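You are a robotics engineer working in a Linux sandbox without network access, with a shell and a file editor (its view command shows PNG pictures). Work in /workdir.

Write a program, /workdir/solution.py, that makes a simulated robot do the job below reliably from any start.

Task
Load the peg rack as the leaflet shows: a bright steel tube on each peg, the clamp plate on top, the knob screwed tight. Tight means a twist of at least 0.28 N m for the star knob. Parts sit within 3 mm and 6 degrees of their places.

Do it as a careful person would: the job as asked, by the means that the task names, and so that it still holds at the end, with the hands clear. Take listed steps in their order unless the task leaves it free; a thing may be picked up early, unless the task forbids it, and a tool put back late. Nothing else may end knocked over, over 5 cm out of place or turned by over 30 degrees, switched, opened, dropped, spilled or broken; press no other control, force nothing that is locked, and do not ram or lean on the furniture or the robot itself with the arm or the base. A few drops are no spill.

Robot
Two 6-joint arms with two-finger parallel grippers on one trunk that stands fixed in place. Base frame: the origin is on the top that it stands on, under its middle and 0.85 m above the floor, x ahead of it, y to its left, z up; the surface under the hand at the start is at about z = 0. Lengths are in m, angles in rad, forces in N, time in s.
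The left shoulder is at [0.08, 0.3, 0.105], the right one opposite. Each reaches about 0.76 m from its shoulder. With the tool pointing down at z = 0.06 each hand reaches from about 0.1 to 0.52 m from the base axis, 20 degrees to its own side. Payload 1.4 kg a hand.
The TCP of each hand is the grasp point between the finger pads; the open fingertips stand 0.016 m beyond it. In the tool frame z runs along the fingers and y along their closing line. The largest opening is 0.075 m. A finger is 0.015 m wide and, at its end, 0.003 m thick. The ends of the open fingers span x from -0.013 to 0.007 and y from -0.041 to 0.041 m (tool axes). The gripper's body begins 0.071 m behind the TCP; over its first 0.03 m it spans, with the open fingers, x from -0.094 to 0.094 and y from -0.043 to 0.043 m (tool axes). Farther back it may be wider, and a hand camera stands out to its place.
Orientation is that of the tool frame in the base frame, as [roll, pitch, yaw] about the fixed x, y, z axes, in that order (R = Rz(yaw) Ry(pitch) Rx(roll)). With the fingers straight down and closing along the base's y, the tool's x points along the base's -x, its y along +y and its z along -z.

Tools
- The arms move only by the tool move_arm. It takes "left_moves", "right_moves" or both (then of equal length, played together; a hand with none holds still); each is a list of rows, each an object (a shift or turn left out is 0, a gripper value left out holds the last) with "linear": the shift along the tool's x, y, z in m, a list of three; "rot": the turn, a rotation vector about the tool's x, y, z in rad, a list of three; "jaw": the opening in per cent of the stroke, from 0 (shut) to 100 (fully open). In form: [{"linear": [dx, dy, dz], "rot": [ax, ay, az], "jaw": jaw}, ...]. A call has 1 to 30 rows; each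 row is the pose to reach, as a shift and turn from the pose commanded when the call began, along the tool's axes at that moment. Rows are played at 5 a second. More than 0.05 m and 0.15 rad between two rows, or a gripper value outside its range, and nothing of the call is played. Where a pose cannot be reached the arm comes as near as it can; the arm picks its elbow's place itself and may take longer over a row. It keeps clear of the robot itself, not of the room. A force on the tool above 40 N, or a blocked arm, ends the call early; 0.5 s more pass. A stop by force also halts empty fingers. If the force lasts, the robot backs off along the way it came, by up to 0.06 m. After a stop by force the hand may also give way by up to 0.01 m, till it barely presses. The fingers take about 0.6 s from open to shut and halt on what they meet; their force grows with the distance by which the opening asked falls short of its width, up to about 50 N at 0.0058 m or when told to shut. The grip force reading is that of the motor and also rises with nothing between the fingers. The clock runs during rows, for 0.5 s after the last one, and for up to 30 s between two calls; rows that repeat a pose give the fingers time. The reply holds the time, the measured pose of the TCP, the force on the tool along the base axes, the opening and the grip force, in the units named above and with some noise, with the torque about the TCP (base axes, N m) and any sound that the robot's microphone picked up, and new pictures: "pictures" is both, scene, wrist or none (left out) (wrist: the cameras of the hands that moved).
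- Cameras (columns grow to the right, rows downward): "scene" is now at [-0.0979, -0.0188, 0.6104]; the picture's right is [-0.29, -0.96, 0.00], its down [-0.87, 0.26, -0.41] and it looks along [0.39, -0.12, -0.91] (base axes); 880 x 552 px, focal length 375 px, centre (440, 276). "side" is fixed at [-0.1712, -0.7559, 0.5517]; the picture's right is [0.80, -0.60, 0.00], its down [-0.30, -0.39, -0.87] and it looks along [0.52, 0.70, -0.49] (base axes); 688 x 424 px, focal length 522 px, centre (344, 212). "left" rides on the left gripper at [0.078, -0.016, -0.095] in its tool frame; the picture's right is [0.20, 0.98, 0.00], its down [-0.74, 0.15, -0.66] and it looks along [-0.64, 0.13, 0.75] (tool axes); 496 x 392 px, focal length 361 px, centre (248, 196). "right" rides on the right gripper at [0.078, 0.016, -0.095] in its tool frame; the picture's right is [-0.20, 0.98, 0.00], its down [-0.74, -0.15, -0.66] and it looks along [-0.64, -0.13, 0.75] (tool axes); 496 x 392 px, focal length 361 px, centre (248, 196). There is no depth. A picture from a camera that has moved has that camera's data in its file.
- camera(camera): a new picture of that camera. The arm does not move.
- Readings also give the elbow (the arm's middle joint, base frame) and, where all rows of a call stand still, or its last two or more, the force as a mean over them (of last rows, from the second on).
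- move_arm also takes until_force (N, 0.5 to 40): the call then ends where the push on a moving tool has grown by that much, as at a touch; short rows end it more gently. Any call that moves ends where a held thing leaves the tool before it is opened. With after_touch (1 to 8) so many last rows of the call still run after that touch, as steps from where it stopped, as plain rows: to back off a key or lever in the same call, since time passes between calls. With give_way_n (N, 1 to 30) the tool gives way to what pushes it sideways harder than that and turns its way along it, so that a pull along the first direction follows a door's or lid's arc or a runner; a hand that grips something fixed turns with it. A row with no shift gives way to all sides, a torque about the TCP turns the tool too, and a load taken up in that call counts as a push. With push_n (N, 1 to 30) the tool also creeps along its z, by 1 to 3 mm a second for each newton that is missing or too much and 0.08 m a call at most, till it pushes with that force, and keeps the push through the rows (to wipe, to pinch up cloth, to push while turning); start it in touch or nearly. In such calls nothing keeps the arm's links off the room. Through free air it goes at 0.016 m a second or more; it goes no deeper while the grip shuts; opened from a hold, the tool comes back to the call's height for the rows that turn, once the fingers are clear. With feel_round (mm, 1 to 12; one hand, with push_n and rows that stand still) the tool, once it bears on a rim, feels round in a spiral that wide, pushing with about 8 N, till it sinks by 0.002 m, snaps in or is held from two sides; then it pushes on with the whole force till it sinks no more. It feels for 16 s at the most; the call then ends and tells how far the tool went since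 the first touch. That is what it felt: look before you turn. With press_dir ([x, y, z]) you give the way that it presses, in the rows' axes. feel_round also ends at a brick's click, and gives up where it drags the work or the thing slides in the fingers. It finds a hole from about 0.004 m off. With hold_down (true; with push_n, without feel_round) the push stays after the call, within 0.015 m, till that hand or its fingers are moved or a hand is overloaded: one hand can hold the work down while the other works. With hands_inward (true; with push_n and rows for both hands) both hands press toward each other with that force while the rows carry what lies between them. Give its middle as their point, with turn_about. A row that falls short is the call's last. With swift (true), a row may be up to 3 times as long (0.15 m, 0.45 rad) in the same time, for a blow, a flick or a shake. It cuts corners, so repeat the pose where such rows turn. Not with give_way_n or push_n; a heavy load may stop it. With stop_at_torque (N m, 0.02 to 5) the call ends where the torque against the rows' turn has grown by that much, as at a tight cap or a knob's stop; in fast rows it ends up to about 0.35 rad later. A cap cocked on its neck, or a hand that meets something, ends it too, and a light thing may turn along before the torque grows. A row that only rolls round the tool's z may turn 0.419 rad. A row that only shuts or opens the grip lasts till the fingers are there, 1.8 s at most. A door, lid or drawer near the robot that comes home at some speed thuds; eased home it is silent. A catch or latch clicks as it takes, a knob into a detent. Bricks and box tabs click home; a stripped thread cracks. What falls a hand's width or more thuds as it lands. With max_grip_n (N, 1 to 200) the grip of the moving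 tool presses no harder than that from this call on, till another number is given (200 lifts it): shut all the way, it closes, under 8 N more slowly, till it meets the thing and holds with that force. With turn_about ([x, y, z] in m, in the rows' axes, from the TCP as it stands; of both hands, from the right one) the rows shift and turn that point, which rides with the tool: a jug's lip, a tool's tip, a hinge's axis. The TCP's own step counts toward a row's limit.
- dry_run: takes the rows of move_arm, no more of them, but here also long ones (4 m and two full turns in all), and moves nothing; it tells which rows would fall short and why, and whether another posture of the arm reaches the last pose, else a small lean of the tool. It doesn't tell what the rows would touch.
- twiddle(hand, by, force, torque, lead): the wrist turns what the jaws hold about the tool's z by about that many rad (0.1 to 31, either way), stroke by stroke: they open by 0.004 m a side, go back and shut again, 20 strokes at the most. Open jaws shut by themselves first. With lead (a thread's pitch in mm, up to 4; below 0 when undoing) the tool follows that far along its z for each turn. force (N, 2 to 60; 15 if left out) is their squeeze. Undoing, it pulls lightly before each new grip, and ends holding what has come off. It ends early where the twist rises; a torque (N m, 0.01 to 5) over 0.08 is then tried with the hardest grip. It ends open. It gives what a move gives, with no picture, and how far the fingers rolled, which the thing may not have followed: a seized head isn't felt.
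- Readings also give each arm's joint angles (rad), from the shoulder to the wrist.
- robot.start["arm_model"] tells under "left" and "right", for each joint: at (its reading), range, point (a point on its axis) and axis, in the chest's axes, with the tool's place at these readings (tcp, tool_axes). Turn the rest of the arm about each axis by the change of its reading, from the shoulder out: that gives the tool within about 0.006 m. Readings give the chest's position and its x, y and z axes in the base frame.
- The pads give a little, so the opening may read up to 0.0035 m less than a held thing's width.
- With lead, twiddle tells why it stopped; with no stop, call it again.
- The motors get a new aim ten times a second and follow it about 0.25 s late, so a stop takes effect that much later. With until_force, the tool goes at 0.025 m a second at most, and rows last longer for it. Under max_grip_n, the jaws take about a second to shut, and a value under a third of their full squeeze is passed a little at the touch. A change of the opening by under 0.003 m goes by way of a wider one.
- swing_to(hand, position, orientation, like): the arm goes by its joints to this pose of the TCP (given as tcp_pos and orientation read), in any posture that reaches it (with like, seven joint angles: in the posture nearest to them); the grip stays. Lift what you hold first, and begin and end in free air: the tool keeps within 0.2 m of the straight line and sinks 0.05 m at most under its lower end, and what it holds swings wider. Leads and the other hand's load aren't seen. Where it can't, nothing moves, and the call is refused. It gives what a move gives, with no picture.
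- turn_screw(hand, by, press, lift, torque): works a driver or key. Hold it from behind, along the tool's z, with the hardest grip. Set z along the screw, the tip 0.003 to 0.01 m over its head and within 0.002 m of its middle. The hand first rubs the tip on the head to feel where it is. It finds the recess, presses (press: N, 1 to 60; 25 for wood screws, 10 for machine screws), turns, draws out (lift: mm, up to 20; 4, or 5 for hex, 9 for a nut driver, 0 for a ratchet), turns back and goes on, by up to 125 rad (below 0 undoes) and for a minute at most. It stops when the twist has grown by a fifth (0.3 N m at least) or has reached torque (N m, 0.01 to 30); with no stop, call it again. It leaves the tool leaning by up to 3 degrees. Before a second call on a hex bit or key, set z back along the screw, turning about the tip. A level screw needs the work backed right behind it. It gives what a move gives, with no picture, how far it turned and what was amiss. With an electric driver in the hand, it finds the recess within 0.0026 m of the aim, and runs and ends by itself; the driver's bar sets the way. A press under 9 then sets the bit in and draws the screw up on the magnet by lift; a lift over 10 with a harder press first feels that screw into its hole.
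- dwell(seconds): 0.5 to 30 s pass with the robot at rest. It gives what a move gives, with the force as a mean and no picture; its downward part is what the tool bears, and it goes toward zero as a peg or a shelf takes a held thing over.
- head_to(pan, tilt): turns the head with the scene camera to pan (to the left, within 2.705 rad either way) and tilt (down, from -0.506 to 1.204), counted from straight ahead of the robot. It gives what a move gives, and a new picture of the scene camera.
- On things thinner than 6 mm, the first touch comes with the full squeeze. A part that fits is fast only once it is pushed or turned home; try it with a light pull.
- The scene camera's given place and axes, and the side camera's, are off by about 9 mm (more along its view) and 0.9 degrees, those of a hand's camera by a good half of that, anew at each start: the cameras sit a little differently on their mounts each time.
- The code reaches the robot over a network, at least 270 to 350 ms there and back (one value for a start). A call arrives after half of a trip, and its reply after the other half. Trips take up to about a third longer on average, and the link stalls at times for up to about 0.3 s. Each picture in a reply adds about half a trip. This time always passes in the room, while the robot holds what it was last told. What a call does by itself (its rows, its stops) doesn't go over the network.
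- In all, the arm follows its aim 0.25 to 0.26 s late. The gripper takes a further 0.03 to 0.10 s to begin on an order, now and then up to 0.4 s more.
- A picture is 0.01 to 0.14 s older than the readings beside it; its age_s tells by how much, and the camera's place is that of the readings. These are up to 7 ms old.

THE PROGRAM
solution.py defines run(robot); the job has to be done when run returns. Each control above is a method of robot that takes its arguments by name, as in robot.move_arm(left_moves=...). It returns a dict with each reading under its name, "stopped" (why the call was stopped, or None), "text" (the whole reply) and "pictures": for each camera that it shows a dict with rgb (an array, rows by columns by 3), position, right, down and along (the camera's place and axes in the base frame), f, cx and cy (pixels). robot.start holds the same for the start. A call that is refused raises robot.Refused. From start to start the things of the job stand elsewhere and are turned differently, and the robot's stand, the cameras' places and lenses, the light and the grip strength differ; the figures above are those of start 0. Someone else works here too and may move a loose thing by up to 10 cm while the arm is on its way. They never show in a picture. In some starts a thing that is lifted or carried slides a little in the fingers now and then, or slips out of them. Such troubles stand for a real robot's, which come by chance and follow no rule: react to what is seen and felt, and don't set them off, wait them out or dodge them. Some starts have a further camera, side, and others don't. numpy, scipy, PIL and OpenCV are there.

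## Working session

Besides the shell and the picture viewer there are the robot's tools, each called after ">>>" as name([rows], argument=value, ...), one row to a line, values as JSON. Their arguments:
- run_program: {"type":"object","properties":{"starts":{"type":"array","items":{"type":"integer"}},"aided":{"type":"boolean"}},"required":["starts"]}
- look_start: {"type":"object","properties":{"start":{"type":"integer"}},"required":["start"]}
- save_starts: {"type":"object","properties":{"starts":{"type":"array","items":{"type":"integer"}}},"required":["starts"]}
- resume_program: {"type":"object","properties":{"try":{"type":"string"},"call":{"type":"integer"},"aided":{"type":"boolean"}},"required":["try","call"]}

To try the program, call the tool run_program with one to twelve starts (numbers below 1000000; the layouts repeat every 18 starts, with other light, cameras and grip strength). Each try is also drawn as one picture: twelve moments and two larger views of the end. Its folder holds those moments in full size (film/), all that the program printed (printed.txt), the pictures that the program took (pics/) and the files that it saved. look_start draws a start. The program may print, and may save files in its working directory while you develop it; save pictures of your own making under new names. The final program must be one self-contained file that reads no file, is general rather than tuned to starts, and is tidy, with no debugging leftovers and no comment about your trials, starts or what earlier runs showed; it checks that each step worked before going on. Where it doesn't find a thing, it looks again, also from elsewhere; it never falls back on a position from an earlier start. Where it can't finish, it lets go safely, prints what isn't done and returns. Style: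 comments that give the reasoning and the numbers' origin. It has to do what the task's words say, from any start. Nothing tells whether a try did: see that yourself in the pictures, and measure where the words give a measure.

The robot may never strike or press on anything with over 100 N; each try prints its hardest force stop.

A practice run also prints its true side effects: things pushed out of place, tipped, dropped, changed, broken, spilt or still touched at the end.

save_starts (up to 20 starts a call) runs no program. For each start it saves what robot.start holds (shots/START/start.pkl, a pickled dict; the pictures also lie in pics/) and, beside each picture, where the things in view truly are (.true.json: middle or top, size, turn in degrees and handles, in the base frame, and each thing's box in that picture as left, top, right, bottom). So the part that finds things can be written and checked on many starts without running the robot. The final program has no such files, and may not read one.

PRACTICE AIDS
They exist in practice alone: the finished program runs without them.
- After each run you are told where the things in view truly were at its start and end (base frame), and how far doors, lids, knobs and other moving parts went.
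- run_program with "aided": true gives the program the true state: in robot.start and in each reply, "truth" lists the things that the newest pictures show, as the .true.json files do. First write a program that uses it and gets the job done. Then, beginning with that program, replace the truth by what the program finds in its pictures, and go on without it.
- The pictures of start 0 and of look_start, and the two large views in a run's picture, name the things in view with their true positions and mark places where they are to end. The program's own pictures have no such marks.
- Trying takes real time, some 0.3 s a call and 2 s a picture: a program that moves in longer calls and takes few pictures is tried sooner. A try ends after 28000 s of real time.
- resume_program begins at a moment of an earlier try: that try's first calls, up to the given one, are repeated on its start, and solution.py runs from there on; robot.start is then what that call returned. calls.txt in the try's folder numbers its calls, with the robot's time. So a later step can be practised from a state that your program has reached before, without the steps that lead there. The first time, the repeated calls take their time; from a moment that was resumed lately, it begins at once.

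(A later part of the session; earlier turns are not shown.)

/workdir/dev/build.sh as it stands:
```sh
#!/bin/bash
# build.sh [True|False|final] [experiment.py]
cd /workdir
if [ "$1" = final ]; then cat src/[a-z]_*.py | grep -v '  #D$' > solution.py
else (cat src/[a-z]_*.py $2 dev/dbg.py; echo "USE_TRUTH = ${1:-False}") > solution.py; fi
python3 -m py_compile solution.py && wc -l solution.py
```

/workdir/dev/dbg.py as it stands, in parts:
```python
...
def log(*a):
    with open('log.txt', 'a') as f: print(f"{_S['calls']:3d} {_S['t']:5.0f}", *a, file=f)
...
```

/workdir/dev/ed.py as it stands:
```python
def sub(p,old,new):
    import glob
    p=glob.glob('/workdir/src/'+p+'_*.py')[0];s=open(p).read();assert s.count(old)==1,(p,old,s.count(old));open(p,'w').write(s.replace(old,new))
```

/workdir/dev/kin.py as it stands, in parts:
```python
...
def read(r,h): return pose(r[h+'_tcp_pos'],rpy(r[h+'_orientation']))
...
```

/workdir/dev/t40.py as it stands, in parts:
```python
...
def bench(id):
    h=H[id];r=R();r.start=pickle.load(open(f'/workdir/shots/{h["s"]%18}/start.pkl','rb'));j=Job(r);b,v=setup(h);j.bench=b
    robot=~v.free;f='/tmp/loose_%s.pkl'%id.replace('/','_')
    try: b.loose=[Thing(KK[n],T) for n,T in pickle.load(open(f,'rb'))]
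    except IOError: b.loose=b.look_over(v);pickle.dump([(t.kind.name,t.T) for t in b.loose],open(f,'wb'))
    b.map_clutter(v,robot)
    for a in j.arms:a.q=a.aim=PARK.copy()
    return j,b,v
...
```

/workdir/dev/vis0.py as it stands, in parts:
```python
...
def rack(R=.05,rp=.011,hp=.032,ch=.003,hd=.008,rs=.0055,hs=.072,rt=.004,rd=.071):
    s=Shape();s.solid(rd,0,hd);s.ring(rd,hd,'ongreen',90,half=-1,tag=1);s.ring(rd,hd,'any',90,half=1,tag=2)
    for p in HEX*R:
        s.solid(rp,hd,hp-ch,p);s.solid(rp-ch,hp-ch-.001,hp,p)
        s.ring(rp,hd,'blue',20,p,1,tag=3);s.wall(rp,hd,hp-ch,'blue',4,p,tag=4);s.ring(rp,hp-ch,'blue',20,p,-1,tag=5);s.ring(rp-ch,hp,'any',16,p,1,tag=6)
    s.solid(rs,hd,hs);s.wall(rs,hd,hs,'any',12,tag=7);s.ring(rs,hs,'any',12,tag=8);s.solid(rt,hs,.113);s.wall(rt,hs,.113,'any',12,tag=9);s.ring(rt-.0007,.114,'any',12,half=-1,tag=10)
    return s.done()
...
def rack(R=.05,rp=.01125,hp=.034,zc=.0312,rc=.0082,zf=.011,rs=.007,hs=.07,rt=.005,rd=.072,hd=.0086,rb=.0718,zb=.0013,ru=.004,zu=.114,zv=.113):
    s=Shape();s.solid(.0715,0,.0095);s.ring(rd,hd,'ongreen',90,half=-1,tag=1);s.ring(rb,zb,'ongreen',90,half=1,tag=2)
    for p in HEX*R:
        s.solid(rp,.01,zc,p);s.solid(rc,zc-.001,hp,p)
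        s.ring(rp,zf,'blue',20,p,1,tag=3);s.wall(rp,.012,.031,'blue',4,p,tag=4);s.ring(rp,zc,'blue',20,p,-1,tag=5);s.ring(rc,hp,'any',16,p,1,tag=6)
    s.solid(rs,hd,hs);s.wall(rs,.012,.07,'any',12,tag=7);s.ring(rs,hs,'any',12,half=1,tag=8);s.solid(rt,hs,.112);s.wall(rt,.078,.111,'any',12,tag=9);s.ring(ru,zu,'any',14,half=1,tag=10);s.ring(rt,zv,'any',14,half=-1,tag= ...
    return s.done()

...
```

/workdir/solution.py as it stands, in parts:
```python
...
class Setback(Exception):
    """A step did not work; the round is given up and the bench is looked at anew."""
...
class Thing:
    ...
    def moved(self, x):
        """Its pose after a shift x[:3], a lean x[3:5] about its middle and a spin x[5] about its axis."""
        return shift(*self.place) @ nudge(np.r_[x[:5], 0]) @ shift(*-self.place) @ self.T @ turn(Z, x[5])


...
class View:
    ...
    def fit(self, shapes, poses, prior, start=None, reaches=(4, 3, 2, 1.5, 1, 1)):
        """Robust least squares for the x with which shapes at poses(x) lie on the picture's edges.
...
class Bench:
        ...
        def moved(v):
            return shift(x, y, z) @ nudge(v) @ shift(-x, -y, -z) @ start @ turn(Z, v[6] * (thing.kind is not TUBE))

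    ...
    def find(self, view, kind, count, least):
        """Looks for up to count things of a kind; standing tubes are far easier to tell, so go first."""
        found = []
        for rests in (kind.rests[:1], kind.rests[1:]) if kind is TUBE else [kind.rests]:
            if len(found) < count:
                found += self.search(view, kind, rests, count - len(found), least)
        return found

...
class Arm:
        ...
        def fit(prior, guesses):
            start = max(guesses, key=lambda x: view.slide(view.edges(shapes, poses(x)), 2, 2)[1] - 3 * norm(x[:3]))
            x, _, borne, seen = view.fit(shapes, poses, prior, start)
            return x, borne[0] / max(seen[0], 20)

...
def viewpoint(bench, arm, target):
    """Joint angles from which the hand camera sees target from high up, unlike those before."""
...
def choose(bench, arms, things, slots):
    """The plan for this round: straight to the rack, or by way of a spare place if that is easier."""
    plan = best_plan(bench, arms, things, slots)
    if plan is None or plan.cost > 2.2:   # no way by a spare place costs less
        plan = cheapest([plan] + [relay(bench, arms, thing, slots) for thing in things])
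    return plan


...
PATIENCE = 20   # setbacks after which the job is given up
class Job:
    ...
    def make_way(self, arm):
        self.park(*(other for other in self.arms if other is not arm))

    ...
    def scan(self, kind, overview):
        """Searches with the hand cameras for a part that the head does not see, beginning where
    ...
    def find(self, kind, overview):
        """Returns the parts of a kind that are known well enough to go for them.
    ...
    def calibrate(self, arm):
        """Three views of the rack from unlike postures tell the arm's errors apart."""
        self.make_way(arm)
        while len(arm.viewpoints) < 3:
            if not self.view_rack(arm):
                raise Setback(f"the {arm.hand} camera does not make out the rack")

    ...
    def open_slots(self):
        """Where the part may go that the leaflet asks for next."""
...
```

```bash
cd /workdir; cat src/b_shapes.py src/c_view.py
```

```text
# ------------------------------------------------------------------------ shapes of the things

# What sets the inner side of an edge off from the outer one, as weights of red, green and blue.
ANY, BRIGHT, DARK, BLUE, RED, GREEN, ON_GREEN = range(7)
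CUES = np.array([(0, 0, 0), (.5, .5, .5), (-.5, -.5, -.5), (-1, 0, 1), (1, -.5, -.5),
                 (-1, 2, -1), (1, -2, 1)], np.float32)
NEAR, FAR = 1, -1   # an edge that counts only where it faces the camera, or faces away from it


class Shape:
    """The edges that a thing shows in a picture. It is built in mm, with its axis along z."""

    def __init__(self, middle=0.0, outline_only=False):
        self.middle, self.outline_only = middle, outline_only
        self.solids = np.zeros((0, 5))   # cylinders that hide edges: x, y, radius, from z, to z
        self.walls = np.zeros((0, 6))    # points on cylinder flanks: x, y, z, radius, side, cue
        self.marks = np.zeros((0, 11))   # fixed edge points: place, tangent, outward, facing, cue

    def solid(self, radius, low, high, at=(0, 0)):
        row = np.array([*at, radius, low - self.middle, high - self.middle]) * MM
        self.solids = np.vstack([self.solids, row])

    def wall(self, radius, low, high, cue, count, at=(0, 0)):
        for z in np.linspace(low, high, 2 * count + 1)[1::2] - self.middle:
            rows = [[*np.array([*at, z, radius]) * MM, side, cue] for side in (-1, 1)]
            self.walls = np.vstack([self.walls, rows])

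    def mark(self, place, z, outward, cue, facing=0):
        row = [*np.array([*place, z - self.middle]) * MM, -outward[1], outward[0], 0,
               *outward, 0, facing, cue]
        self.marks = np.vstack([self.marks, row])

    def ring(self, radius, z, cue, count, at=(0, 0), facing=0):
        for outward in around(count):
            self.mark(at + radius * outward, z, outward, cue, facing)

    def edges(self, eye):
        """Edge points, tangents, outward directions and cues as seen from the point eye."""
        marks, walls = self.marks, self.walls
        away = eye[:2] - walls[:, :2]
        ratio = walls[:, 3] / (norm(away, axis=1) + 1e-9)
        angle = np.arctan2(away[:, 1], away[:, 0]) + walls[:, 4] * np.arccos(np.minimum(ratio, 1))
        flank = np.c_[np.cos(angle), np.sin(angle), 0 * angle]
        points = np.r_[marks[:, :3], walls[:, :3] + walls[:, 3:4] * flank]
        tangents = np.r_[marks[:, 3:6], np.tile([0, 0, 1.0], (len(walls), 1))]
        outward = np.r_[marks[:, 6:9], flank]
        facing = np.sum((eye - marks[:, :3]) * marks[:, 6:9], 1)
        shown = np.r_[marks[:, 9] * facing >= 0, ratio < 0.77]
        return points, tangents, outward, np.r_[marks[:, 10], walls[:, 5]].astype(int), shown

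    def hides(self, eye, points, slack=0.3 * MM):
        """Whether the line of sight from eye to each point runs through one of the solids."""
        solids, ray = self.solids, (points - eye)[:, None]
        start = eye[:2] - solids[:, :2]
        a = ray[..., X] ** 2 + ray[..., Y] ** 2 + 1e-12
        b = ray[..., X] * start[:, X] + ray[..., Y] * start[:, Y]
        square = b * b - a * ((start ** 2).sum(1) - (solids[:, 2] - slack) ** 2)
        root, rise = np.sqrt(np.maximum(square, 0)), ray[..., Z] + 1e-12
        low, high = (solids[:, 3] + slack - eye[Z]) / rise, (solids[:, 4] - slack - eye[Z]) / rise
        enter = np.maximum(np.maximum((-b - root) / a, np.minimum(low, high)), 0)
        leave = np.minimum(np.minimum((-b + root) / a, np.maximum(low, high)), 1)
        return ((square > 0) & (enter < leave)).any(1)


# The sizes below are those of the kit, measured by fitting these shapes to close pictures.
BOARD_HALF, BOARD_TOP = np.array([0.31, 0.08]), 0.012
PEGS = 50 * around(6)                                   # mm; the plate's pads lie on the same circle
DISC_TOP, PEG_TOP, STUD_TOP = 0.010, 0.034, 0.114       # above the rack's foot
DISC = 0.072                                            # its radius


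def board_shape():
    shape = Shape()
    for k, outward in enumerate(around(4)):
        along = np.array([-outward[1], outward[0]])
        for t in np.linspace(-0.9, 0.9, 50 if k % 2 else 16):
            place = (outward + t * along) * BOARD_HALF / MM
            shape.mark(place, 0, outward, GREEN, FAR)
            shape.mark(place, -5, outward, GREEN, NEAR)   # the side face fades to black
    return shape


def rack_shape():
    shape = Shape()
    shape.solid(71.5, 0, 9.5)
    shape.ring(72, 8.6, ON_GREEN, 90, facing=FAR)
    shape.ring(71.8, 1.3, ON_GREEN, 90, facing=NEAR)
    for peg in PEGS:
        shape.solid(11.25, 10, 31.2, peg)
        shape.solid(8.2, 30, 34, peg)
        shape.ring(11.25, 11, BLUE, 20, peg, NEAR)
        shape.wall(11.25, 12, 31, BLUE, 4, peg)
        shape.ring(11.25, 31.2, BLUE, 20, peg, FAR)
        shape.ring(8.2, 34, ANY, 16, peg, NEAR)
    shape.solid(7, 9, 70)
    shape.wall(7, 12, 70, ANY, 12)
    shape.ring(7, 70, ANY, 12, facing=NEAR)
    shape.solid(5, 70, 112)
    shape.wall(5, 78, 111, ANY, 12)
    shape.ring(4, 114, ANY, 14, facing=NEAR)
    shape.ring(5, 113, ANY, 14, facing=FAR)
    return shape


def tube_shape():
    # The flanks of a standing tube mirror the ground and hardly show; its bore does, mostly as dark.
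    shape = Shape(middle=30)
    shape.solid(15.9, 0.3, 59.7)
    shape.wall(15.9, 0, 60, ANY, 16)
    shape.ring(15.9, 0.3, ANY, 32)
    shape.ring(15.9, 59.7, ANY, 32)
    shape.ring(11.9, 59.6, DARK, 36)
    shape.ring(11.9, 59.6, ANY, 16)
    return shape


def lying_tube_shape():
    # From afar it is brighter than its shadow; from close by its edges are thin lines. -x is up.
    shape = Shape(middle=30)
    shape.solid(15.9, 0.3, 59.7)
    shape.wall(15.9, 0, 60, ANY, 12)
    shape.wall(15.9, 0, 60, BRIGHT, 12)
    for z in (0.3, 59.7):
        for outward in around(32)[7:26]:
            shape.mark(15.9 * outward, z, outward, ANY)
        for outward in around(16)[5:12]:
            shape.mark(15.9 * outward, z, outward, BRIGHT)
            shape.marks[-1, 6:9] = 0, 0, np.sign(z - 30)
        shape.ring(11.9, z, ANY, 16)
    return shape


def plate_shape():
    shape = Shape(middle=19)
    shape.solid(16, 10, 38)
    shape.wall(16, 17, 38, ANY, 4)
    shape.ring(16, 38, ANY, 36)
    shape.ring(5.4, 38, DARK, 20)
    for pad, along in zip(PEGS, around(6)):
        shape.solid(15.5, 10, 16, pad)
        shape.ring(15.5, 16, ANY, 28, pad)
        for reach in (21, 31):
            shape.solid(7, 10, 15.7, reach * along)
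        for reach in np.linspace(18, 33, 5):
            for side in (-1, 1):
                outward = side * np.array([-along[1], along[0]])
                shape.mark(reach * along + 7.1 * outward, 15.7, outward, BRIGHT)
    return shape


def knob_shape():
    # Red on red shows no edge, so only the outline counts, and the dark mouth of the thread.
    shape = Shape(middle=16, outline_only=True)
    shape.solid(12.8, 0, 17)
    shape.wall(12.8, 1, 15, RED, 6)
    shape.ring(12.8, 0, RED, 30)
    shape.ring(4.8, 0, DARK, 12)
    shape.solid(17.3, 17.1, 29)
    shape.solid(14.8, 29, 31.6)
    for k, along in enumerate(around(7)):
        shape.solid(5.6, 17.1, 29, 16.2 * along)
        shape.wall(5.6, 17.6, 28.5, RED, 5, 16.2 * along)
        for angle in k * 2 * np.pi / 7 + np.linspace(-0.6, 0.6, 5):
            outward = np.array([np.cos(angle), np.sin(angle)])
            for z, size in (17.1, 1), (29, 1), (31.6, 0.85):   # its top is chamfered
                shape.mark(size * (16.2 * along + 5.6 * outward), z, outward, RED)
    return shape


def resting(height, lean=0.0, headings=(0,), spins=(0,)):
    """Poses in which a part can rest: its middle so high over the ground, its axis so leaning."""
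    return [shift(z=height) @ turn(Z, heading) @ turn(Y, lean) @ turn(Z, spin)
            for heading in headings for spin in spins]


class Kind:
    """One kind of thing: how it looks, the room that it takes, how it rests and is gripped.

    shapes: its edges when it stands and, if they differ, when it lies. bulk: cylinders round it,
    in mm from its foot. grip: the point of its axis, over its middle, that goes between the
    fingers, beyond the TCP by beyond; it is lower by slant in a grip from the side. tilts: the
    angles, in degrees, that the fingers may make with its axis. shallow: further tilts, each with
    the mm by which the fingers then stay back. spins: those about its axis that are tried when it
    is measured. seated: how near its place it has to come when lowered.
    """

    def __init__(self, name, shapes, bulk, height=0.0, width=0.0, rests=(),
                 grip=0.0, beyond=0.0, slant=0.0, tilts=(), shallow=(), spins=(0,), seated=0.005):
        self.name, self.shapes, self.height, self.width, self.rests = name, shapes, height, width, rests
        self.grip, self.beyond, self.slant, self.spins, self.seated = grip, beyond, slant, spins, seated
        self.tilts = np.radians([*tilts] + [way * tilt for tilt, _ in shallow for way in (-1, 1)])
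        self.backs = np.array([0] * len(tilts) + [back for _, back in shallow for _ in (-1, 1)]) * MM
        self.bulk = np.array(bulk) * MM - [0, 0, 0, height / 2, height / 2]


COMPASS = np.arange(24) * np.pi / 12
# A part is stood up by a grip at about 50 degrees, and shifted as it lies by one at about 90.
ANY_TILT = (0,) + tuple(way * tilt for tilt in (9, 18, 30, 40, 50, 59, 70, 90, 110, 130) for way in (-1, 1))
# Over the stud the wrist is near its stop, and has most room to turn with the fingers tilted so.
KNOB_TILT = -5
# Only the fingertips can take a part that lies against the board's edge, or a knob upside down.
BY_THE_EDGE, UPSIDE_DOWN = [(70, 6), (90, 6), (110, 6)], [(140, 11)]
BOARD = board_shape()
RACK = Kind("peg rack", [rack_shape()],
            [(0, 0, 72, 0, 10), (0, 0, 6, 0, 114)] + [(*peg, 11.3, 0, 34) for peg in PEGS])
TUBE = Kind("tube", [tube_shape(), lying_tube_shape()], [(0, 0, 15.5, 0, 60)], 0.060, 0.031,
            resting(0.030) + resting(0.0155, np.pi / 2, COMPASS[:12]),
            grip=0.018, beyond=0.005, slant=0.018, tilts=ANY_TILT, shallow=BY_THE_EDGE, seated=0.013)
PLATE = Kind("clamp plate", [plate_shape()], [(0, 0, 16, 0, 38), (0, 0, 65.5, 0, 16)], 0.038, 0.032,
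             resting(0.019, spins=np.arange(8) * np.pi / 24),
             grip=0.011, beyond=0.005, tilts=(-24, -12, 0, 12, 24))
# The knob stands on its stem, leans on stem and head, lies on its lobes, or is upside down.
LOBE_SPINS = np.arange(4) * np.pi / 14
KNOB = Kind("star knob", [knob_shape()], [(0, 0, 13, 0, 16), (0, 0, 21.8, 17, 32)], 0.032, 0.041,
            resting(0.016, 0, [0], LOBE_SPINS) + resting(0.019, 1.12, COMPASS, LOBE_SPINS)
            + resting(0.0215, np.pi / 2, COMPASS, LOBE_SPINS) + resting(0.016, np.pi, [0], LOBE_SPINS),
            grip=0.006, beyond=0.001, tilts=(KNOB_TILT, *ANY_TILT), shallow=BY_THE_EDGE + UPSIDE_DOWN,
            spins=np.arange(-7, 7) * np.pi / 49, seated=0.003)


class Thing:
    """A thing at the pose T. It is sure once a hand has seen it from close by, or put it there."""

    def __init__(self, kind, T, sure=False):
        self.kind, self.T, self.sure = kind, T, sure

    @property
    def place(self):
        return self.T[:3, 3]

    @property
    def standing(self):
        return self.T[Z, Z] > 0.9

    @property
    def shape(self):
        return self.kind.shapes[0 if self.standing else -1]

    def moved(self, x):
        """Its pose after a shift x[:3], a lean x[3:5] about its middle and a spin x[5] about its axis."""
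        return shift(*self.place) @ nudge(np.r_[x[:5], 0]) @ shift(*-self.place) @ self.T @ turn(Z, x[5])


# ---------------------------------------------------------------------------------- pictures

TABLE_LEVEL = 160.0   # pictures are scaled so that the bare table is a neutral grey of this level
MARGIN = 160          # pixels of blank round the edge fields, over twice the widest search


class Edges:
    """The points of some shapes' edges that a picture should show."""

    def __init__(self, rows):
        self.points, self.pixels, self.normals, self.cues, self.body = map(np.concatenate, zip(*rows))


class View:
    """A picture, with the pose of its camera."""

    def __init__(self, picture):
        image = picture["rgb"].astype(np.float32)
        sample = image[::4, ::4].reshape(-1, 3)
        low, high = sample.min(1), sample.max(1)
        greenish = sample[:, 1] > 1.03 * np.maximum(sample[:, 0], sample[:, 2])
        table = sample[(high < 245) & (low > 70) & (low > 0.62 * high) & ~greenish]
        self.image = image * np.float32(TABLE_LEVEL / np.median(table, 0) if len(table) > 50 else 1)
        self.focal = picture["f"]
        self.centre = np.array([picture["cx"], picture["cy"]]) - 0.5   # array indices are pixel middles
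        U, _, V = np.linalg.svd(np.array([picture["right"], picture["down"], picture["along"]]).T)
        self.pose = pose(picture["position"], U @ V)
        self.free = np.ones(image.shape[:2], bool)
        self.fields, self.greys = {}, {}

    def pixels(self, points):
        """Where points, given in the camera's frame, lie in the picture."""
        return points[..., :2] / np.maximum(points[..., 2:], 1e-3) * self.focal + self.centre

    def project(self, points):
        return self.pixels(apply(inv(self.pose), points))

    def rays(self, pixels):
        return (pixels - self.centre) / self.focal @ self.pose[:3, :2].T + self.pose[:3, Z]

    def nearest(self, pixel, place):
        """The point on a pixel's ray that is nearest to a place whose height is well known."""
        weights, ray, eye = np.array([1, 1, 25]), self.rays(pixel), self.pose[:3, 3]
        return eye + ray * (weights * ray @ (place - eye)) / (weights * ray @ ray)

    def ground(self, pixels, z):
        """Where the rays through pixels meet the level z."""
        rays = self.rays(pixels)
        return self.pose[:3, 3] + rays * (z - self.pose[Z, 3]) / np.minimum(rays[..., 2:], -1e-3)

    def lookup(self, array, pixels):
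        rows, columns = self.free.shape
        return array[np.clip(pixels[..., 1] + 0.5, 0, rows - 1).astype(int),
                     np.clip(pixels[..., 0] + 0.5, 0, columns - 1).astype(int)]

    def blur(self):
        """The blur that suits the picture's scale: a tube is then about 20 blurred pixels wide."""
        distance = norm(self.ground(self.centre, 0) - self.pose[:3, 3])
        return int(np.clip(round(self.focal * TUBE.width / distance / 20), 1, 3))

    def sample(self, pixels, blur):
        """The darkest colour channel at a grid of pixels, smoothed."""
        if blur not in self.greys:
            self.greys[blur] = cv2.blur(self.image.min(2), (2 * blur - 1,) * 2)
        return cv2.remap(self.greys[blur], pixels.astype(np.float32), None, cv2.INTER_LINEAR)

    def shows(self, pixels):
        inside = (pixels > 2) & (pixels < np.array(self.free.shape[::-1]) - 3)
        return inside[..., 0] & inside[..., 1] & self.lookup(self.free, pixels)

    def cover(self, hulls, grow):
        """A mask of the convex hulls of sets of pixels, grown by so many pixels."""
        mask = np.zeros(self.free.shape, np.uint8)
        for hull in hulls:
            cv2.fillConvexPoly(mask, cv2.convexHull(np.clip(hull, -5000, 5000).round().astype(np.int32)), 1)
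        return cv2.dilate(mask, np.ones((2 * grow + 1,) * 2, np.uint8)) > 0

    def silhouette(self, thing, grow):
        circle = around(12)
        hulls = [np.concatenate([np.c_[(x, y) + radius * circle, [z] * 12] for z in (low, high)])
                 for x, y, radius, low, high in thing.kind.bulk]
        return self.cover([self.project(apply(thing.T, hull)) for hull in hulls], grow)

    def conceal(self, middles, radii):
        """Hides what lies behind some balls."""
        seen = apply(inv(self.pose), middles)
        ahead = seen[:, Z] > radii
        rims = np.array(np.meshgrid(*[[-1, 0, 1]] * 3)).reshape(3, -1).T
        rims = rims / np.maximum(norm(rims, axis=1, keepdims=True), 1)
        self.hide(self.cover(self.pixels(seen[ahead, None] + radii[ahead, None, None] * rims), 1))

    def edges(self, shapes, poses, clip=True, cue=None):
        """The edges in sight of shapes at these poses in the camera's frame."""
        rows, back = [], [inv(T) for T in poses]
        for k, (shape, T) in enumerate(zip(shapes, poses)):
            eye = back[k][:3, 3]
            points, tangents, outward, cues, shown = shape.edges(eye)
            across = np.cross(points - eye, tangents)
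            across *= np.sign(np.sum(across * outward, 1, keepdims=True))
            across /= norm(across, axis=1, keepdims=True) + 1e-12
            if shape.outline_only:
                shown &= (cues == DARK) | ~shape.hides(eye, 2 * (points + 0.4 * MM * across) - eye)
            seen = apply(T, points)
            pixels = self.pixels(seen)
            if clip:
                shown &= self.shows(pixels)
            if cue is not None:
                shown &= cues == cue
            for other, B in zip(shapes, back):
                shown[shown] = ~other.hides(B[:3, 3], apply(B, seen[shown]))
            normals = (across @ T[:3, :3].T)[:, :2]
            normals /= norm(normals, axis=1, keepdims=True) + 1e-12
            rows.append([a[shown] for a in (points, pixels, normals, cues, np.full(len(cues), k))])
        return Edges(rows)

    def hide(self, mask):
        self.free = self.free & ~mask
        for field in self.fields.values():
            field[MARGIN:-MARGIN, MARGIN:-MARGIN][mask] = 0

    def field(self, cue, blur):
        """Each pixel's edge direction as a complex number, short where the edge is faint."""
        if (cue, blur) not in self.fields:
            smooth = cv2.GaussianBlur(self.image, (0, 0), 0.8 * blur)
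            slope = np.gradient(smooth, axis=1) + 1j * np.gradient(smooth, axis=0)
            faint = 3.0 / blur   # grey levels a pixel, well over the cameras' grain
            if cue == ANY:       # squaring drops the sign
                value = (slope ** 2).mean(2) / ((abs(slope) ** 2).mean(2) + faint ** 2)
            else:
                slope = slope @ CUES[cue]
                value = -slope / np.hypot(abs(slope), 2 * faint)
            self.fields[cue, blur] = np.pad(value * self.free, MARGIN).astype(np.complex64)
        return self.fields[cue, blur]

    def slide(self, edges, reach, blur):
        """The shift within reach pixels at which the picture bears the edges out best, and how
        well it does: 1 at best, about 0 by chance."""
        steps = np.arange(-int(reach / blur), int(reach / blur) + 1) * blur
        shifts = np.stack(np.meshgrid(steps, steps), -1).reshape(-1, 2)
        size = np.array(self.free.shape[::-1])
        stride = np.array([1, size[0] + 2 * MARGIN])
        index = (np.clip(edges.pixels, -MARGIN / 2, size + MARGIN / 2) + MARGIN + 0.5).astype(int) @ stride
        scores = np.zeros(len(shifts))
        for cue in np.unique(edges.cues):
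            mine = edges.cues == cue
            wanted = (edges.normals[mine] @ [1, -1j]) ** (2 if cue == ANY else 1)
            seen = self.field(cue, blur).take((shifts @ stride)[:, None] + index[mine])
            scores += (seen @ wanted.astype(np.complex64)).real
        return shifts[scores.argmax()], scores.max() / max(len(index), 1)

    def score(self, thing, blur, cue=None):
        """How well the picture bears out a thing's edges, or those with one cue. Up to a third
        of them may be out of sight."""
        seen, whole = (self.edges([thing.shape], [inv(self.pose) @ thing.T], clip, cue) for clip in (True, False))
        return self.slide(seen, 0, blur)[1] * min(1.5 * len(seen.cues) / max(len(whole.cues), 1), 1)

    def match(self, edges, reach):
        """How far along its normal each edge point's best edge lies, and a weight for that."""
        half = int(2.5 * reach + 3)
        steps, normals = np.arange(-half, half + 0.1, 0.5), edges.normals
        profile = 0
        for side in (-1, 0, 1):
            start = edges.pixels + side * normals[:, ::-1] * [1, -1]
            grid = (start[:, None] + normals[:, None] * steps[:, None]).astype(np.float32)
            profile = profile + cv2.remap(self.image, grid, None, cv2.INTER_LINEAR,
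                                          borderMode=cv2.BORDER_REPLICATE) / 3
        slope = -2 * gaussian_filter1d(profile, 1.2, axis=1, order=1, mode="nearest")
        strength = np.where((edges.cues == ANY)[:, None], norm(slope, axis=2),
                            np.einsum("nsc,nc->ns", slope, CUES[edges.cues]))
        a, b, c = strength[:, :-2], strength[:, 1:-1], strength[:, 2:]
        weight = ((b > a) & (b >= c) & (b > 2.5)) * b / (abs(b) + 12)
        best = np.argmax(weight * np.exp(-0.5 * (steps[1:-1] / reach) ** 2), 1)
        a, b, c, weight = (array[np.arange(len(best)), best] for array in (a, b, c, weight))
        peak = np.clip((a - c) / np.minimum(a - 2 * b + c, -1e-6), -1, 1)
        return steps[best + 1] + 0.25 * peak, weight

    def fit(self, shapes, poses, prior, start=None, reaches=(4, 3, 2, 1.5, 1, 1)):
        """Robust least squares for the x with which shapes at poses(x) lie on the picture's edges.

        prior is the covariance of x about zero. Returns x, its covariance, and for each shape
        how many edge points were borne out to a pixel and how many are in sight.
        """
        stiff = inv(prior)
        x = np.zeros(len(prior)) if start is None else np.array(start, float)
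        for reach in reaches:
            edges = self.edges(shapes, poses(x))
            if len(edges.cues) < 8:
                return x, prior, np.zeros(len(shapes)), np.zeros(len(shapes))

            def along(x):
                T = np.array(poses(x))[edges.body]
                return np.sum(self.pixels(apply(T, edges.points[:, None])[:, 0]) * edges.normals, 1)

            offset, weight = self.match(edges, reach)
            J = (np.array([along(x + step) for step in 1e-5 * np.eye(len(x))]) - along(x)).T / 1e-5
            step = np.zeros(len(x))
            for scale in reach * np.array([1, 0.7, 0.5, 0.5]):
                JW = J.T * weight / (1 + ((offset - J @ step) / scale) ** 2) ** 2
                step = np.linalg.solve(JW @ J + stiff, JW @ offset - stiff @ x)
            x = x + step
        good = (weight > 0.2) & (abs(offset - J @ step) < 1)
        borne, seen = (np.bincount(edges.body, weights, len(shapes)) for weights in (good, None))
        return x, inv(JW @ J + stiff), borne, seen


def spread(*sigmas):
    """The covariance of independent errors of these sizes."""
    return np.diag(np.hstack(sigmas) ** 2.0)
```

```bash
cd /workdir; grep -n 'DROP\|SETBACK\|seated\|PLAN' runs/029_start95/log.txt | cut -c1-150 | head -60; cat dev/ex8.py; cat dev/dbg.py | head -60
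```

```text
11: 10    60 PLAN tube right [0.145 0.022 0.03 ] [ 0. -0.  1.] -> True [ 0.225 -0.011  0.052] [0. 0. 1.] (0.26, 0.25, 0.0, 0) [ 1.4   0.4   1.42  1.26
20: 17    86 DROP tube [0.223 0.01  0.147]
21: 18    87 SETBACK the right arm was stopped: test drop
28: 24   110 seated [ 0.4 -0.2  0.1]
38: 31   152 PLAN tube right [ 0.139 -0.036  0.03 ] [-0. -0.  1.] -> True [ 0.267 -0.086  0.052] [0. 0. 1.] (0.27, 0.25, 0.0, 0) [ 1.41  0.15  1.73  1
48: 42   190 DROP tube [ 0.235 -0.06   0.137]
49: 43   192 SETBACK the right arm was stopped: test drop
53: 47   204 PLAN tube left [0.391 0.235 0.031] [-0.  0.  1.] -> True [0.268 0.014 0.052] [0. 0. 1.] (0.28, 0.25, 0.01, 0) [-0.    0.3   1.59  1.33  0
70: 64   262 seated [-0.8 -0.   0.8]
74: 67   273 PLAN tube left [0.166 0.19  0.03 ] [-0.  0.  1.] -> True [ 0.224 -0.061  0.052] [0. 0. 1.] (0.51, 0.26, 0.18, 0) [-0.87 -0.35  2.21  1.36
83: 78   308 DROP tube [ 0.236 -0.032  0.139]
84: 79   309 SETBACK the left arm was stopped: test drop
95: 89   355 SETBACK the tube is not seen on the rack
99: 92   366 PLAN tube left [0.411 0.118 0.03 ] [0. 0. 1.] -> True [ 0.224 -0.061  0.052] [0. 0. 1.] (0.53, 0.25, 0.25, -9) [-0.42  0.56  1.2   1.35  
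102: 94   388 SETBACK the tube is not as it was seen
106: 97   398 PLAN tube left [0.249 0.327 0.03 ] [-0.  0.  1.] -> True [ 0.311 -0.012  0.052] [0. 0. 1.] (0.84, 0.43, 0.26, 0) [ 0.05 -0.13  2.05  1.2
123:116   454 seated [ 0.2 -0.2  0.3]
127:119   465 PLAN tube left [0.459 0.151 0.03 ] [0. 0. 1.] -> True [ 0.267 -0.086  0.052] [0. 0. 1.] (1.18, 0.34, 0.79, -18) [-0.33  0.56  1.2   1.25
144:137   517 seated [-0.3 -0.2 -0.9]
151:142   540 PLAN tube left [ 0.134 -0.093  0.016] [1.  0.2 0. ] -> False [0.268 0.104 0.042] [0. 0. 1.] (7.71, 5.4, 0.26, -59) [-1.69  0.7   1.3   1
169:163   640 PLAN tube left [0.268 0.104 0.042] [0. 0. 1.] -> True [ 0.224 -0.061  0.052] [0. 0. 1.] (0.73, 0.37, 0.32, 0) [-0.79  0.02  1.85  1.34  
186:182   695 seated [ 0.4  0.3 -0.8]
190:185   707 PLAN tube left [ 0.134 -0.035  0.017] [ 1.  0. -0.] -> False [0.268 0.124 0.028] [0.5 0.9 0. ] (6.19, 0.76, 0.4, -90) [-1.39  0.24  1.77
205:204   787 PLAN tube left [0.268 0.124 0.028] [0.5 0.9 0. ] -> False [0.268 0.104 0.042] [0. 0. 1.] (3.73, 0.92, 0.26, -59) [-0.06  0.29  1.9   1.2
220:223   855 PLAN tube left [0.268 0.104 0.042] [0. 0. 1.] -> True [ 0.311 -0.062  0.052] [0. 0. 1.] (1.29, 0.28, 0.94, -18) [-0.74  0.07  1.79  1.31
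237:242   911 seated [ 0.   0.5 -0.3]
241:244   920 PLAN clamp plate right [ 0.194 -0.2    0.029] [-0.2  0.   1. ] -> True [ 0.268 -0.036  0.091] [0. 0. 1.] (1.38, 0.81, 0.48, 0) [ 0.58 -0
252:254   955 DROP clamp plate [ 0.268 -0.017  0.159]
253:255   956 SETBACK the right arm was stopped: test drop
266:263   992 seated [-0.  -0.1 -6.2]
272:267  1013 PLAN star knob right [ 0.323 -0.196  0.027] [-0. -0.  1.] -> True [ 0.268 -0.036  0.135] [0. 0. 1.] (2.14, 1.07, 0.92, 0) [ 0.25 -0.01  
282:274  1050 DROP star knob [ 0.282 -0.066  0.167]
283:275  1050 SETBACK the right arm was stopped: test drop
295:285  1096 SETBACK no hand can bring the star knob to the rack
338:333  1357 SETBACK no hand can bring the star knob to the rack
352:345  1450 SETBACK no hand can bring the star knob to the rack
385:388  1692 SETBACK no hand can bring the star knob to the rack
442:462  2078 SETBACK no hand can bring the star knob to the rack
509:546  2497 SETBACK no star knob was found
521:558  2553 SETBACK no hand can bring the star knob to the rack
537:571  2656 SETBACK no hand can bring the star knob to the rack
608:659  3120 SETBACK no star knob was found
620:670  3169 SETBACK no hand can bring the star knob to the rack
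632:681  3244 SETBACK no hand can bring the star knob to the rack
689:751  3600 SETBACK no hand can bring the star knob to the rack
752:829  3994 SETBACK no star knob was found

_X=dict(rows=None,n=0,arm=None,rng=None,kinds=[])
_take=Job.take
def take(job,plan):
    if _X["rng"] is None: _X["rng"]=np.random.default_rng(int(abs(job.robot.start["head pan, tilt"][0])*1e4+job.robot.start["head pan, tilt"][1]*1e3))
    k=plan.thing.kind;r=_X["rng"];n=_X["kinds"].count(k)
    p=(0.4 if n<3 else 0) if k is TUBE else (0.6 if n<1 else 0)
    _X.update(arm=plan.arm,rows=int(r.uniform(4,42)) if r.random()<p else None)
    return _take(job,plan)
Job.take=take
_get=_Proxy.__getattr__
def get(s,name):
    f=_get(s,name)
    if name!="move_arm": return f
    def call(**kw):
        a=_X["arm"];rows=a and kw.get(a.hand+"_moves")
        if rows and a.load and a.source is not None and _X["rows"] is not None and "jaw" not in rows[0]:
            k=_X["rows"];_X["rows"]-=len(rows)
            if _X["rows"]<0:
                _X["rows"]=None;rows=[dict(r) for r in rows[:k+3]];rows+=[dict(rows[-1])]*2
                for r in rows[k:]: r["jaw"]=100*(a.load.kind.width+.008)/STROKE
                kw[a.hand+"_moves"]=rows[:30];r=f(**kw);_X["kinds"].append(a.load.kind)
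                log("DROP",a.load.kind.name,np.round(r[a.hand+"_tcp_pos"],3));return {**r,"stopped":"test drop"}
        return f(**kw)
    return call
_Proxy.__getattr__=get


import pickle, time, traceback
np.set_printoptions(precision=3, suppress=True, linewidth=200, legacy='1.25')
AIDED = False
_S = dict(n=0, t=0, truth=None, calls=0, shots=[])
def log(*a):
    with open('log.txt', 'a') as f: print(f"{_S['calls']:3d} {_S['t']:5.0f}", *a, file=f)
def shot(name, view, shapes, poses, extra=None):
    k = 2; im = cv2.resize(np.clip(view.image[..., ::-1], 0, 255).astype(np.uint8), None, fx=k, fy=k, interpolation=cv2.INTER_CUBIC)
    if shapes:
        free = view.free; view.free = np.ones_like(free) if name != 'sight' else free
        e = view.edges(shapes, poses); view.free = free
        if len(e.cues):
            off, w = view.match(e, 1)
            for p, g in zip(e.pixels, (w > .2) & (abs(off) < 1)): cv2.circle(im, tuple(((p + .5) * k - .5).round().astype(int).tolist()), 1, (0, 255, 255) if g else (0, 0, 255), -1)
    cv2.imwrite(f"d{_S['calls']:03d}_{name}.jpg", im, [1, 88])
    def plain(o):
        if isinstance(o, Thing): return (o.kind.name, o.T)
        if isinstance(o, (list, tuple)): return [plain(i) for i in o]
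        return o
    _S['shots'].append(dict(name=name, call=_S['calls'], pic=_S['pic'], pose=view.pose, poses=poses, extra=plain(extra), truth=_S['truth']))
def st(arm, tag):
    r = arm.reply; T = arm.tool()
    log(tag, 'tcp', (T[:3, 3] * 1000).round(1), 'q5', round(arm.q[5], 3), 'c-q', ((arm.command - arm.q) * 1000).round(), 'F', r[arm.hand + '_ft_force'], 'M', r[arm.hand + '_ft_torque'], 'gap', arm.gap,
        [(t['centre'][2], t['yaw']) for t in r.get('truth') or [] if t['name'] in ('star knob', 'clamp plate')] if r.get('pictures') else '', r['stopped'])
if 'TIGHT' not in globals(): TIGHT = lambda *a: 0
class _Proxy:
    def __init__(s, robot): s.r = robot; s.start = robot.start; s.Refused = robot.Refused; s.trail = []
    def __getattr__(s, name):
        def call(**kw):
            r = getattr(s.r, name)(**kw); _S['calls'] += 1; _S['t'] = r.get('time_s', _S['t'])
            if r.get('pictures'): _S['truth'] = r.get('truth'); _S['pic'] = list(r['pictures'].values())[0]
            if name == 'head_to': _S['shots'].append(dict(name='head', call=_S['calls'], pic=_S['pic'], truth=_S['truth']))
            s.trail.append((name, kw, {k: v for k, v in r.items() if k != 'pictures'}))
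            heard = [l for l in r['text'].split('\n') if any(w in l.lower() for w in ('sound', 'heard', 'thud', 'short', 'microphone'))]
            if r.get('stopped') or heard: log('REPLY', name, r.get('stopped'), heard)
            return r
        return call
_run = run
def run(robot):
    global AIDED
    AIDED = bool(robot.start.get('truth')) and USE_TRUTH
    p = _Proxy(robot); t = time.process_time()
    try: _run(p)
    except Exception: log(traceback.format_exc()); print(traceback.format_exc()[-400:])
    finally:
        log('cpu', round(time.process_time() - t))
        pickle.dump(_S['shots'], open('shots.pkl', 'wb')); pickle.dump(p.trail, open('trail.pkl', 'wb'))
```

```bash
cd /workdir; sed -n 253,266p runs/029_start95/log.txt | cut -c1-260; python3 - <<'E'
import glob,re,collections
D=collections.defaultdict(list)
for f in sorted(glob.glob('runs/02[5-9]_start*/log.txt')):
    L=open(f).read().replace('\n ',' \n ').split('\n')
    txt=open(f).read()
    ev=re.split(r'\n(?=\s*\d+\s+\d+ [a-zA-Z])',txt)
    kind=None
    for i,e in enumerate(ev):
        if ' PLAN ' in e: kind=e.split('PLAN ')[1].split()[0]
        if ' seated ' in e and 'sight' in ev[i-1]:
            sh=[float(x) for x in re.findall(r'\[([^\]]*)\]',ev[i-1])[-1].split()]
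            z=float(re.findall(r'\[([^\]]*)\]',e)[0].split()[2])
            D[kind].append((sh[-1],z,f.split('/')[1]))
for k,v in D.items():
    v.sort();print(k,len(v),v[:8]); print('   z',sorted(v,key=lambda t:t[1])[:4],sorted(v,key=lambda t:t[1])[-4:])
E
```

```text
255   956 SETBACK the right arm was stopped: test drop
256   958 route right 2 0.0407 0.61
258   966 rack [-0.   1.9 -1.6] 0.73
258   966 survey [('st', array([ 0.322, -0.193,  0.027]), 1.07)]
259   969 route right 2 0.0375 0.53
261   978 sight right x [ 0.4  1.5  0.6 -3.   7.4  0.7] n [46 11 13 22 42 44 38 79] [0.53 0.27 0.38 0.65 0.64 0.69 0.63 0.29]
261   978 sight right x [ 1.4  1.7 -3.5 -0.  10.1  1.2] n [35 11 12 12 47 28 28 98] [0.4  0.27 0.32 0.34 0.71 0.44 0.47 0.36]
261   978 sight right x [-0.9  5.3 -5.8 11.   3.2 25.9  0.  -0.1 -5.3 -0.3  0.3 -6.8] n [28 18 18 25 26 34 34 85] [0.31 0.31 0.33 0.5  0.34 0.45 0.47 0.31]
261   978 sight right x [ 3.   1.3  2.  -2.9 -0.8  0.8  0.3 -0.2 -5.6  1.9  0.1  1.4] n [ 55  28  22  24  55  41  34 107] [0.6  0.48 0.39 0.48 0.72 0.54 0.47 0.39]
261   978 route right 2 0.0558 0.13
262   986 sight right x [ 0.8 -1.1 -1.8  5.5  3.1  4.  -0.2 -0.  -6.1  2.3 -1.9  2.4] n [ 33  58  17  19  56  79  39 111] [0.43 0.98 0.46 0.49 0.69 0.84 0.61 0.43]
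262   986 route right 2 0.0562 0.32
263   992 sight right x [-0.5 -0.4 -1.1  2.9  2.4  4.1 -0.  -0.1 -6.2 -5.1  2.1  1.1] n [ 67  77  88  29  58  64  26 132] [0.74 0.7  0.81 0.49 0.92 0.78 0.49 0.52]
263   992 seated [-0.  -0.1 -6.2]
tube 206 [(0.46, -0.9, '029_start106'), (0.77, -0.4, '026_start39'), (0.77, 0.0, '029_start90'), (0.78, 0.9, '029_start99'), (0.8, -0.1, '028_start66'), (0.8, 0.2, '026_start43'), (0.8, 0.3, '026_start37'), (0.81, -0.6, '026_start39')]
   z [(0.95, -1.8, '029_start105'), (0.84, -1.3, '029_start90'), (0.89, -1.0, '028_start69'), (0.9, -1.0, '029_start102')] [(0.86, 1.1, '029_start105'), (0.95, 1.1, '029_start98'), (0.96, 1.1, '026_start46'), (0.89, 1.2, '026_start53')]
clamp 27 [(0.52, -6.2, '029_start95'), (0.77, -0.7, '028_start60'), (0.78, -0.6, '028_start81'), (0.82, -0.2, '026_start50'), (0.82, 0.2, '026_start37'), (0.84, -0.4, '026_start39'), (0.85, -0.5, '026_start45'), (0.85, 0.1, '029_start103')]
   z [(0.52, -6.2, '029_start95'), (0.92, -1.4, '028_start58'), (0.86, -1.3, '026_start43'), (0.89, -1.0, '026_start46')] [(0.82, 0.2, '026_start37'), (0.85, 0.4, '026_start52'), (0.92, 0.5, '026_start40'), (0.86, 0.6, '028_start66')]
star 22 [(0.71, -0.6, '026_start43'), (0.74, 0.7, '029_start103'), (0.74, 0.8, '028_start81'), (0.74, 1.4, '026_start49'), (0.75, -0.7, '026_start39'), (0.76, -0.5, '026_start40'), (0.78, 0.2, '026_start50'), (0.78, 0.5, '028_start62')]
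   z [(0.75, -0.7, '026_start39'), (0.85, -0.7, '028_start65'), (0.71, -0.6, '026_start43'), (0.76, -0.5, '026_start40')] [(0.74, 0.8, '028_start81'), (0.81, 0.9, '026_start38'), (0.85, 0.9, '028_start63'), (0.74, 1.4, '026_start49')]
```

```bash
cd /workdir; cp -r src src_bak_c5; cd dev; python3 - <<'E'
from ed import sub
sub('g','''        if part and part_share > 0.45:
            part.T = part.moved(x[6:])
        return not part or bool(part_share > 0.45)
''','''        there = bool(part_share > 0.6)   # a part shows over 0.7 of its edges, chance bears out up to 0.5
        if part and there:
            part.T = part.moved(x[6:])
        return not part or there
''')
sub('g','''    def look_down(self, place):
        """Takes a picture of a place with a hand camera, from high up. Returns its arm, if any can."""
        for arm in sorted(self.arms, key=lambda arm: (len(arm.viewpoints) < 3) * 0.1 + norm(arm.foot[:3, 3] - place)):
''','''    def able_arms(self):
        """The arms that can get a view of the rack; without one, an arm cannot be calibrated."""
        return [arm for arm in self.arms if arm.calibrated or self.rack_viewpoint(arm) is not None]

    def look_down(self, place, arms):
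        """Takes a picture of a place with a hand camera, from high up. Returns its arm, if any can."""
        for arm in sorted(arms, key=lambda arm: norm(arm.foot[:3, 3] - place) - 0.1 * arm.calibrated):
''')
sub('g','''    def scan(self, kind, overview):''','''    def scan(self, kind, overview, arms):''')
sub('g','self.look_down(places[0]), places[1:]','self.look_down(places[0], arms), places[1:]')
sub('g','    def find(self, kind, overview):','    def find(self, kind, overview, arms):')
sub('g','self.look_down(thing.place)','self.look_down(thing.place, arms)')
sub('g','        self.scan(kind, overview)\n','        self.scan(kind, overview, arms)\n')
sub('g','''    def view_rack(self, arm, part=None):
        """Looks at the rack from a new side. Returns whether it is seen, with the part on it."""
        q = viewpoint(self.bench, arm, self.bench.rack.place + [0, 0, 0.06 if self.bench.mounted else 0.03])
''','''    def rack_viewpoint(self, arm):
        return viewpoint(self.bench, arm, self.bench.rack.place + [0, 0, 0.06 if self.bench.mounted else 0.03])

    def view_rack(self, arm, part=None):
        """Looks at the rack from a new side. Returns whether it is seen, with the part on it."""
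        q = self.rack_viewpoint(arm)
''')
sub('g','        while len(arm.viewpoints) < 3:\n','        while not arm.calibrated:\n')
sub('g','fit(search=len(arm.viewpoints) < 3)','fit(search=not arm.calibrated)')
sub('g','''        kind = self.open_slots()[0].kind
        things = self.find(kind, overview)
        if not things:
            bench.blanks = []
            raise Setback(f"no {kind.name} was found")
        plan = choose(bench, self.arms, things, self.open_slots())
        while plan and len(plan.arm.viewpoints) < 3:
            self.calibrate(plan.arm)
            plan = choose(bench, self.arms, things, self.open_slots())
''','''        kind, arms = self.open_slots()[0].kind, self.able_arms()
        things = self.find(kind, overview, arms)
        if not things:
            bench.blanks = []
            raise Setback(f"no {kind.name} was found", weight=4)
        plan = choose(bench, arms, things, self.open_slots())
        while plan and not plan.arm.calibrated:
            self.calibrate(plan.arm)
            plan = choose(bench, arms, things, self.open_slots())
''')
sub('g','''raise Setback(f"no hand can bring the {kind.name} to the rack")''','''raise Setback(f"no hand can bring the {kind.name} to the rack", weight=3)''')
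sub('g','''raise Setback(f"the {part.kind.name} does not go on")''','''raise Setback(f"the {part.kind.name} does not go on", weight=3)''')
sub('g','PATIENCE = 20   # setbacks after which the job is given up','PATIENCE = 12   # the job is given up after setbacks of this weight with no part mounted in between')
sub('g','''    setbacks = 0 if attempt(job.begin) else PATIENCE
    for _ in range(60):
        if job.tight or setbacks >= PATIENCE:
            break
        if not attempt(job.round):
            setbacks += 1
            for arm in job.arms:
                if not arm.parked:
                    if arm.load is None or arm.grips(arm.load.kind):   # a slip is no fault of the posture
                        arm.failures.append(arm.aim)
                    if not any(attempt(job.recover, arm) for _ in range(3)) and arm.load:
                        attempt(job.set_down, arm)
    for arm in job.arms:
        attempt(job.park, arm)
''','''    if job.attempt(job.begin):
        job.work()
    for arm in job.arms:
        job.attempt(job.park, arm)
''')
sub('g','''

def run(robot):
    job = Job(robot)

    def attempt(step, *arguments):
        try:
            step(*arguments)
            return True
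        except (Setback, robot.Refused) as setback:
            print("Setback:", setback)
            log('SETBACK',setback)  #D
            return False

''','''
    def attempt(self, step, *arguments):
        """Returns whether a step went through."""
        try:
            step(*arguments)
            return True
        except (Setback, self.robot.Refused) as setback:
            print("Setback:", setback)
            log('SETBACK',setback)  #D
            self.setbacks += getattr(setback, "weight", 1)
            return False

    def work(self):
        """Goes through rounds until the knob is tight, or there is no headway any more."""
        most = 0
        for _ in range(60):   # the eight parts take up to three rounds each
            if not self.attempt(self.round):
                for arm in self.arms:
                    if not arm.parked:
                        if arm.load is None or arm.grips(arm.load.kind):   # a slip is no fault of the posture
                            arm.failures.append(arm.aim)
                        if not any(self.attempt(self.recover, arm) for _ in range(3)) and arm.load:
                            self.attempt(self.set_down, arm)
            mounted = sum(part.sure for part in self.bench.mounted)
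            if mounted > most:
                most, self.setbacks = mounted, 0
            if self.tight or self.setbacks >= PATIENCE:
                return


def run(robot):
    job = Job(robot)
''')
sub('g','''        self.twists, self.tight = [], False
''','''        self.twists, self.tight, self.setbacks = [], False, 0
''')
sub('a','''    """A step did not work; the round is given up and the bench is looked at anew."""
''','''    """A step did not work; the round is given up and the bench is looked at anew.

    weight: for how many it counts, where the step has already tried several things itself.
    """

    def __init__(self, reason, weight=1):
        super().__init__(reason)
        self.weight = weight
''')
sub('e','''    def grips(self, kind):''','''    @property
    def calibrated(self):
        """Three views of the rack from unlike postures tell the arm's errors apart."""
        return len(self.viewpoints) >= 3

    def grips(self, kind):''')
sub('g','''        """Three views of the rack from unlike postures tell the arm's errors apart."""
        self.make_way(arm)''','''        self.make_way(arm)''')
E
cd ..; grep -n 'viewpoints' src/*.py; dev/build.sh final; python3 -m pyflakes solution.py 2>&1 | head; awk 'length>120' solution.py | wc -l
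```

```text
src/e_arm.py:96:        self.mount_known, self.viewpoints, self.failures = False, [], []
src/e_arm.py:114:        return len(self.viewpoints) >= 3
src/f_plan.py:111:        margin = 0.025 if len(arm.viewpoints) > 1 else 0.045
src/f_plan.py:155:    for earlier in arm.viewpoints:
src/g_job.py:181:            arm.viewpoints.append(q)
src/g_job.py:361:            arm = min(self.arms, key=lambda arm: -len(arm.viewpoints))
2020 solution.py
python3.13: No module named pyflakes
6
```

```bash
cd /workdir; python3 - <<'E'
import glob,re
for f in sorted(glob.glob('runs/02[4-9]_start*/log.txt')):
    w=0;m=0;mx=0;done=False
    for l in open(f):
        if 'SETBACK' in l:
            w+=4 if 'was found' in l else 3 if ('no hand can bring' in l or 'does not go on' in l) else 1
        if ' seated ' in l: mx=max(mx,w); w=0
    if mx>2 or w: print(f.split('/')[1],mx,w)
E
awk 'length>120 {print FILENAME": "FNR": "length}' solution.py
```

```text
024_start19 4 4
024_start20 5 4
024_start21 2 4
024_start25 3 13
024_start27 0 18
024_start28 3 7
024_start29 0 24
024_start32 1 19
024_start34 1 17
026_start43 3 0
026_start45 0 8
028_start54 1 27
028_start59 2 21
029_start102 1 58
029_start103 3 0
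029_start104 1 42
029_start105 5 9
029_start106 2 42
029_start90 2 58
029_start91 2 30
029_start92 29 6
029_start95 3 43
029_start96 2 2
029_start98 1 62
029_start99 3 14
solution.py: 661: 121
solution.py: 759: 121
solution.py: 1070: 127
solution.py: 1613: 126
solution.py: 1614: 127
solution.py: 1802: 124
```

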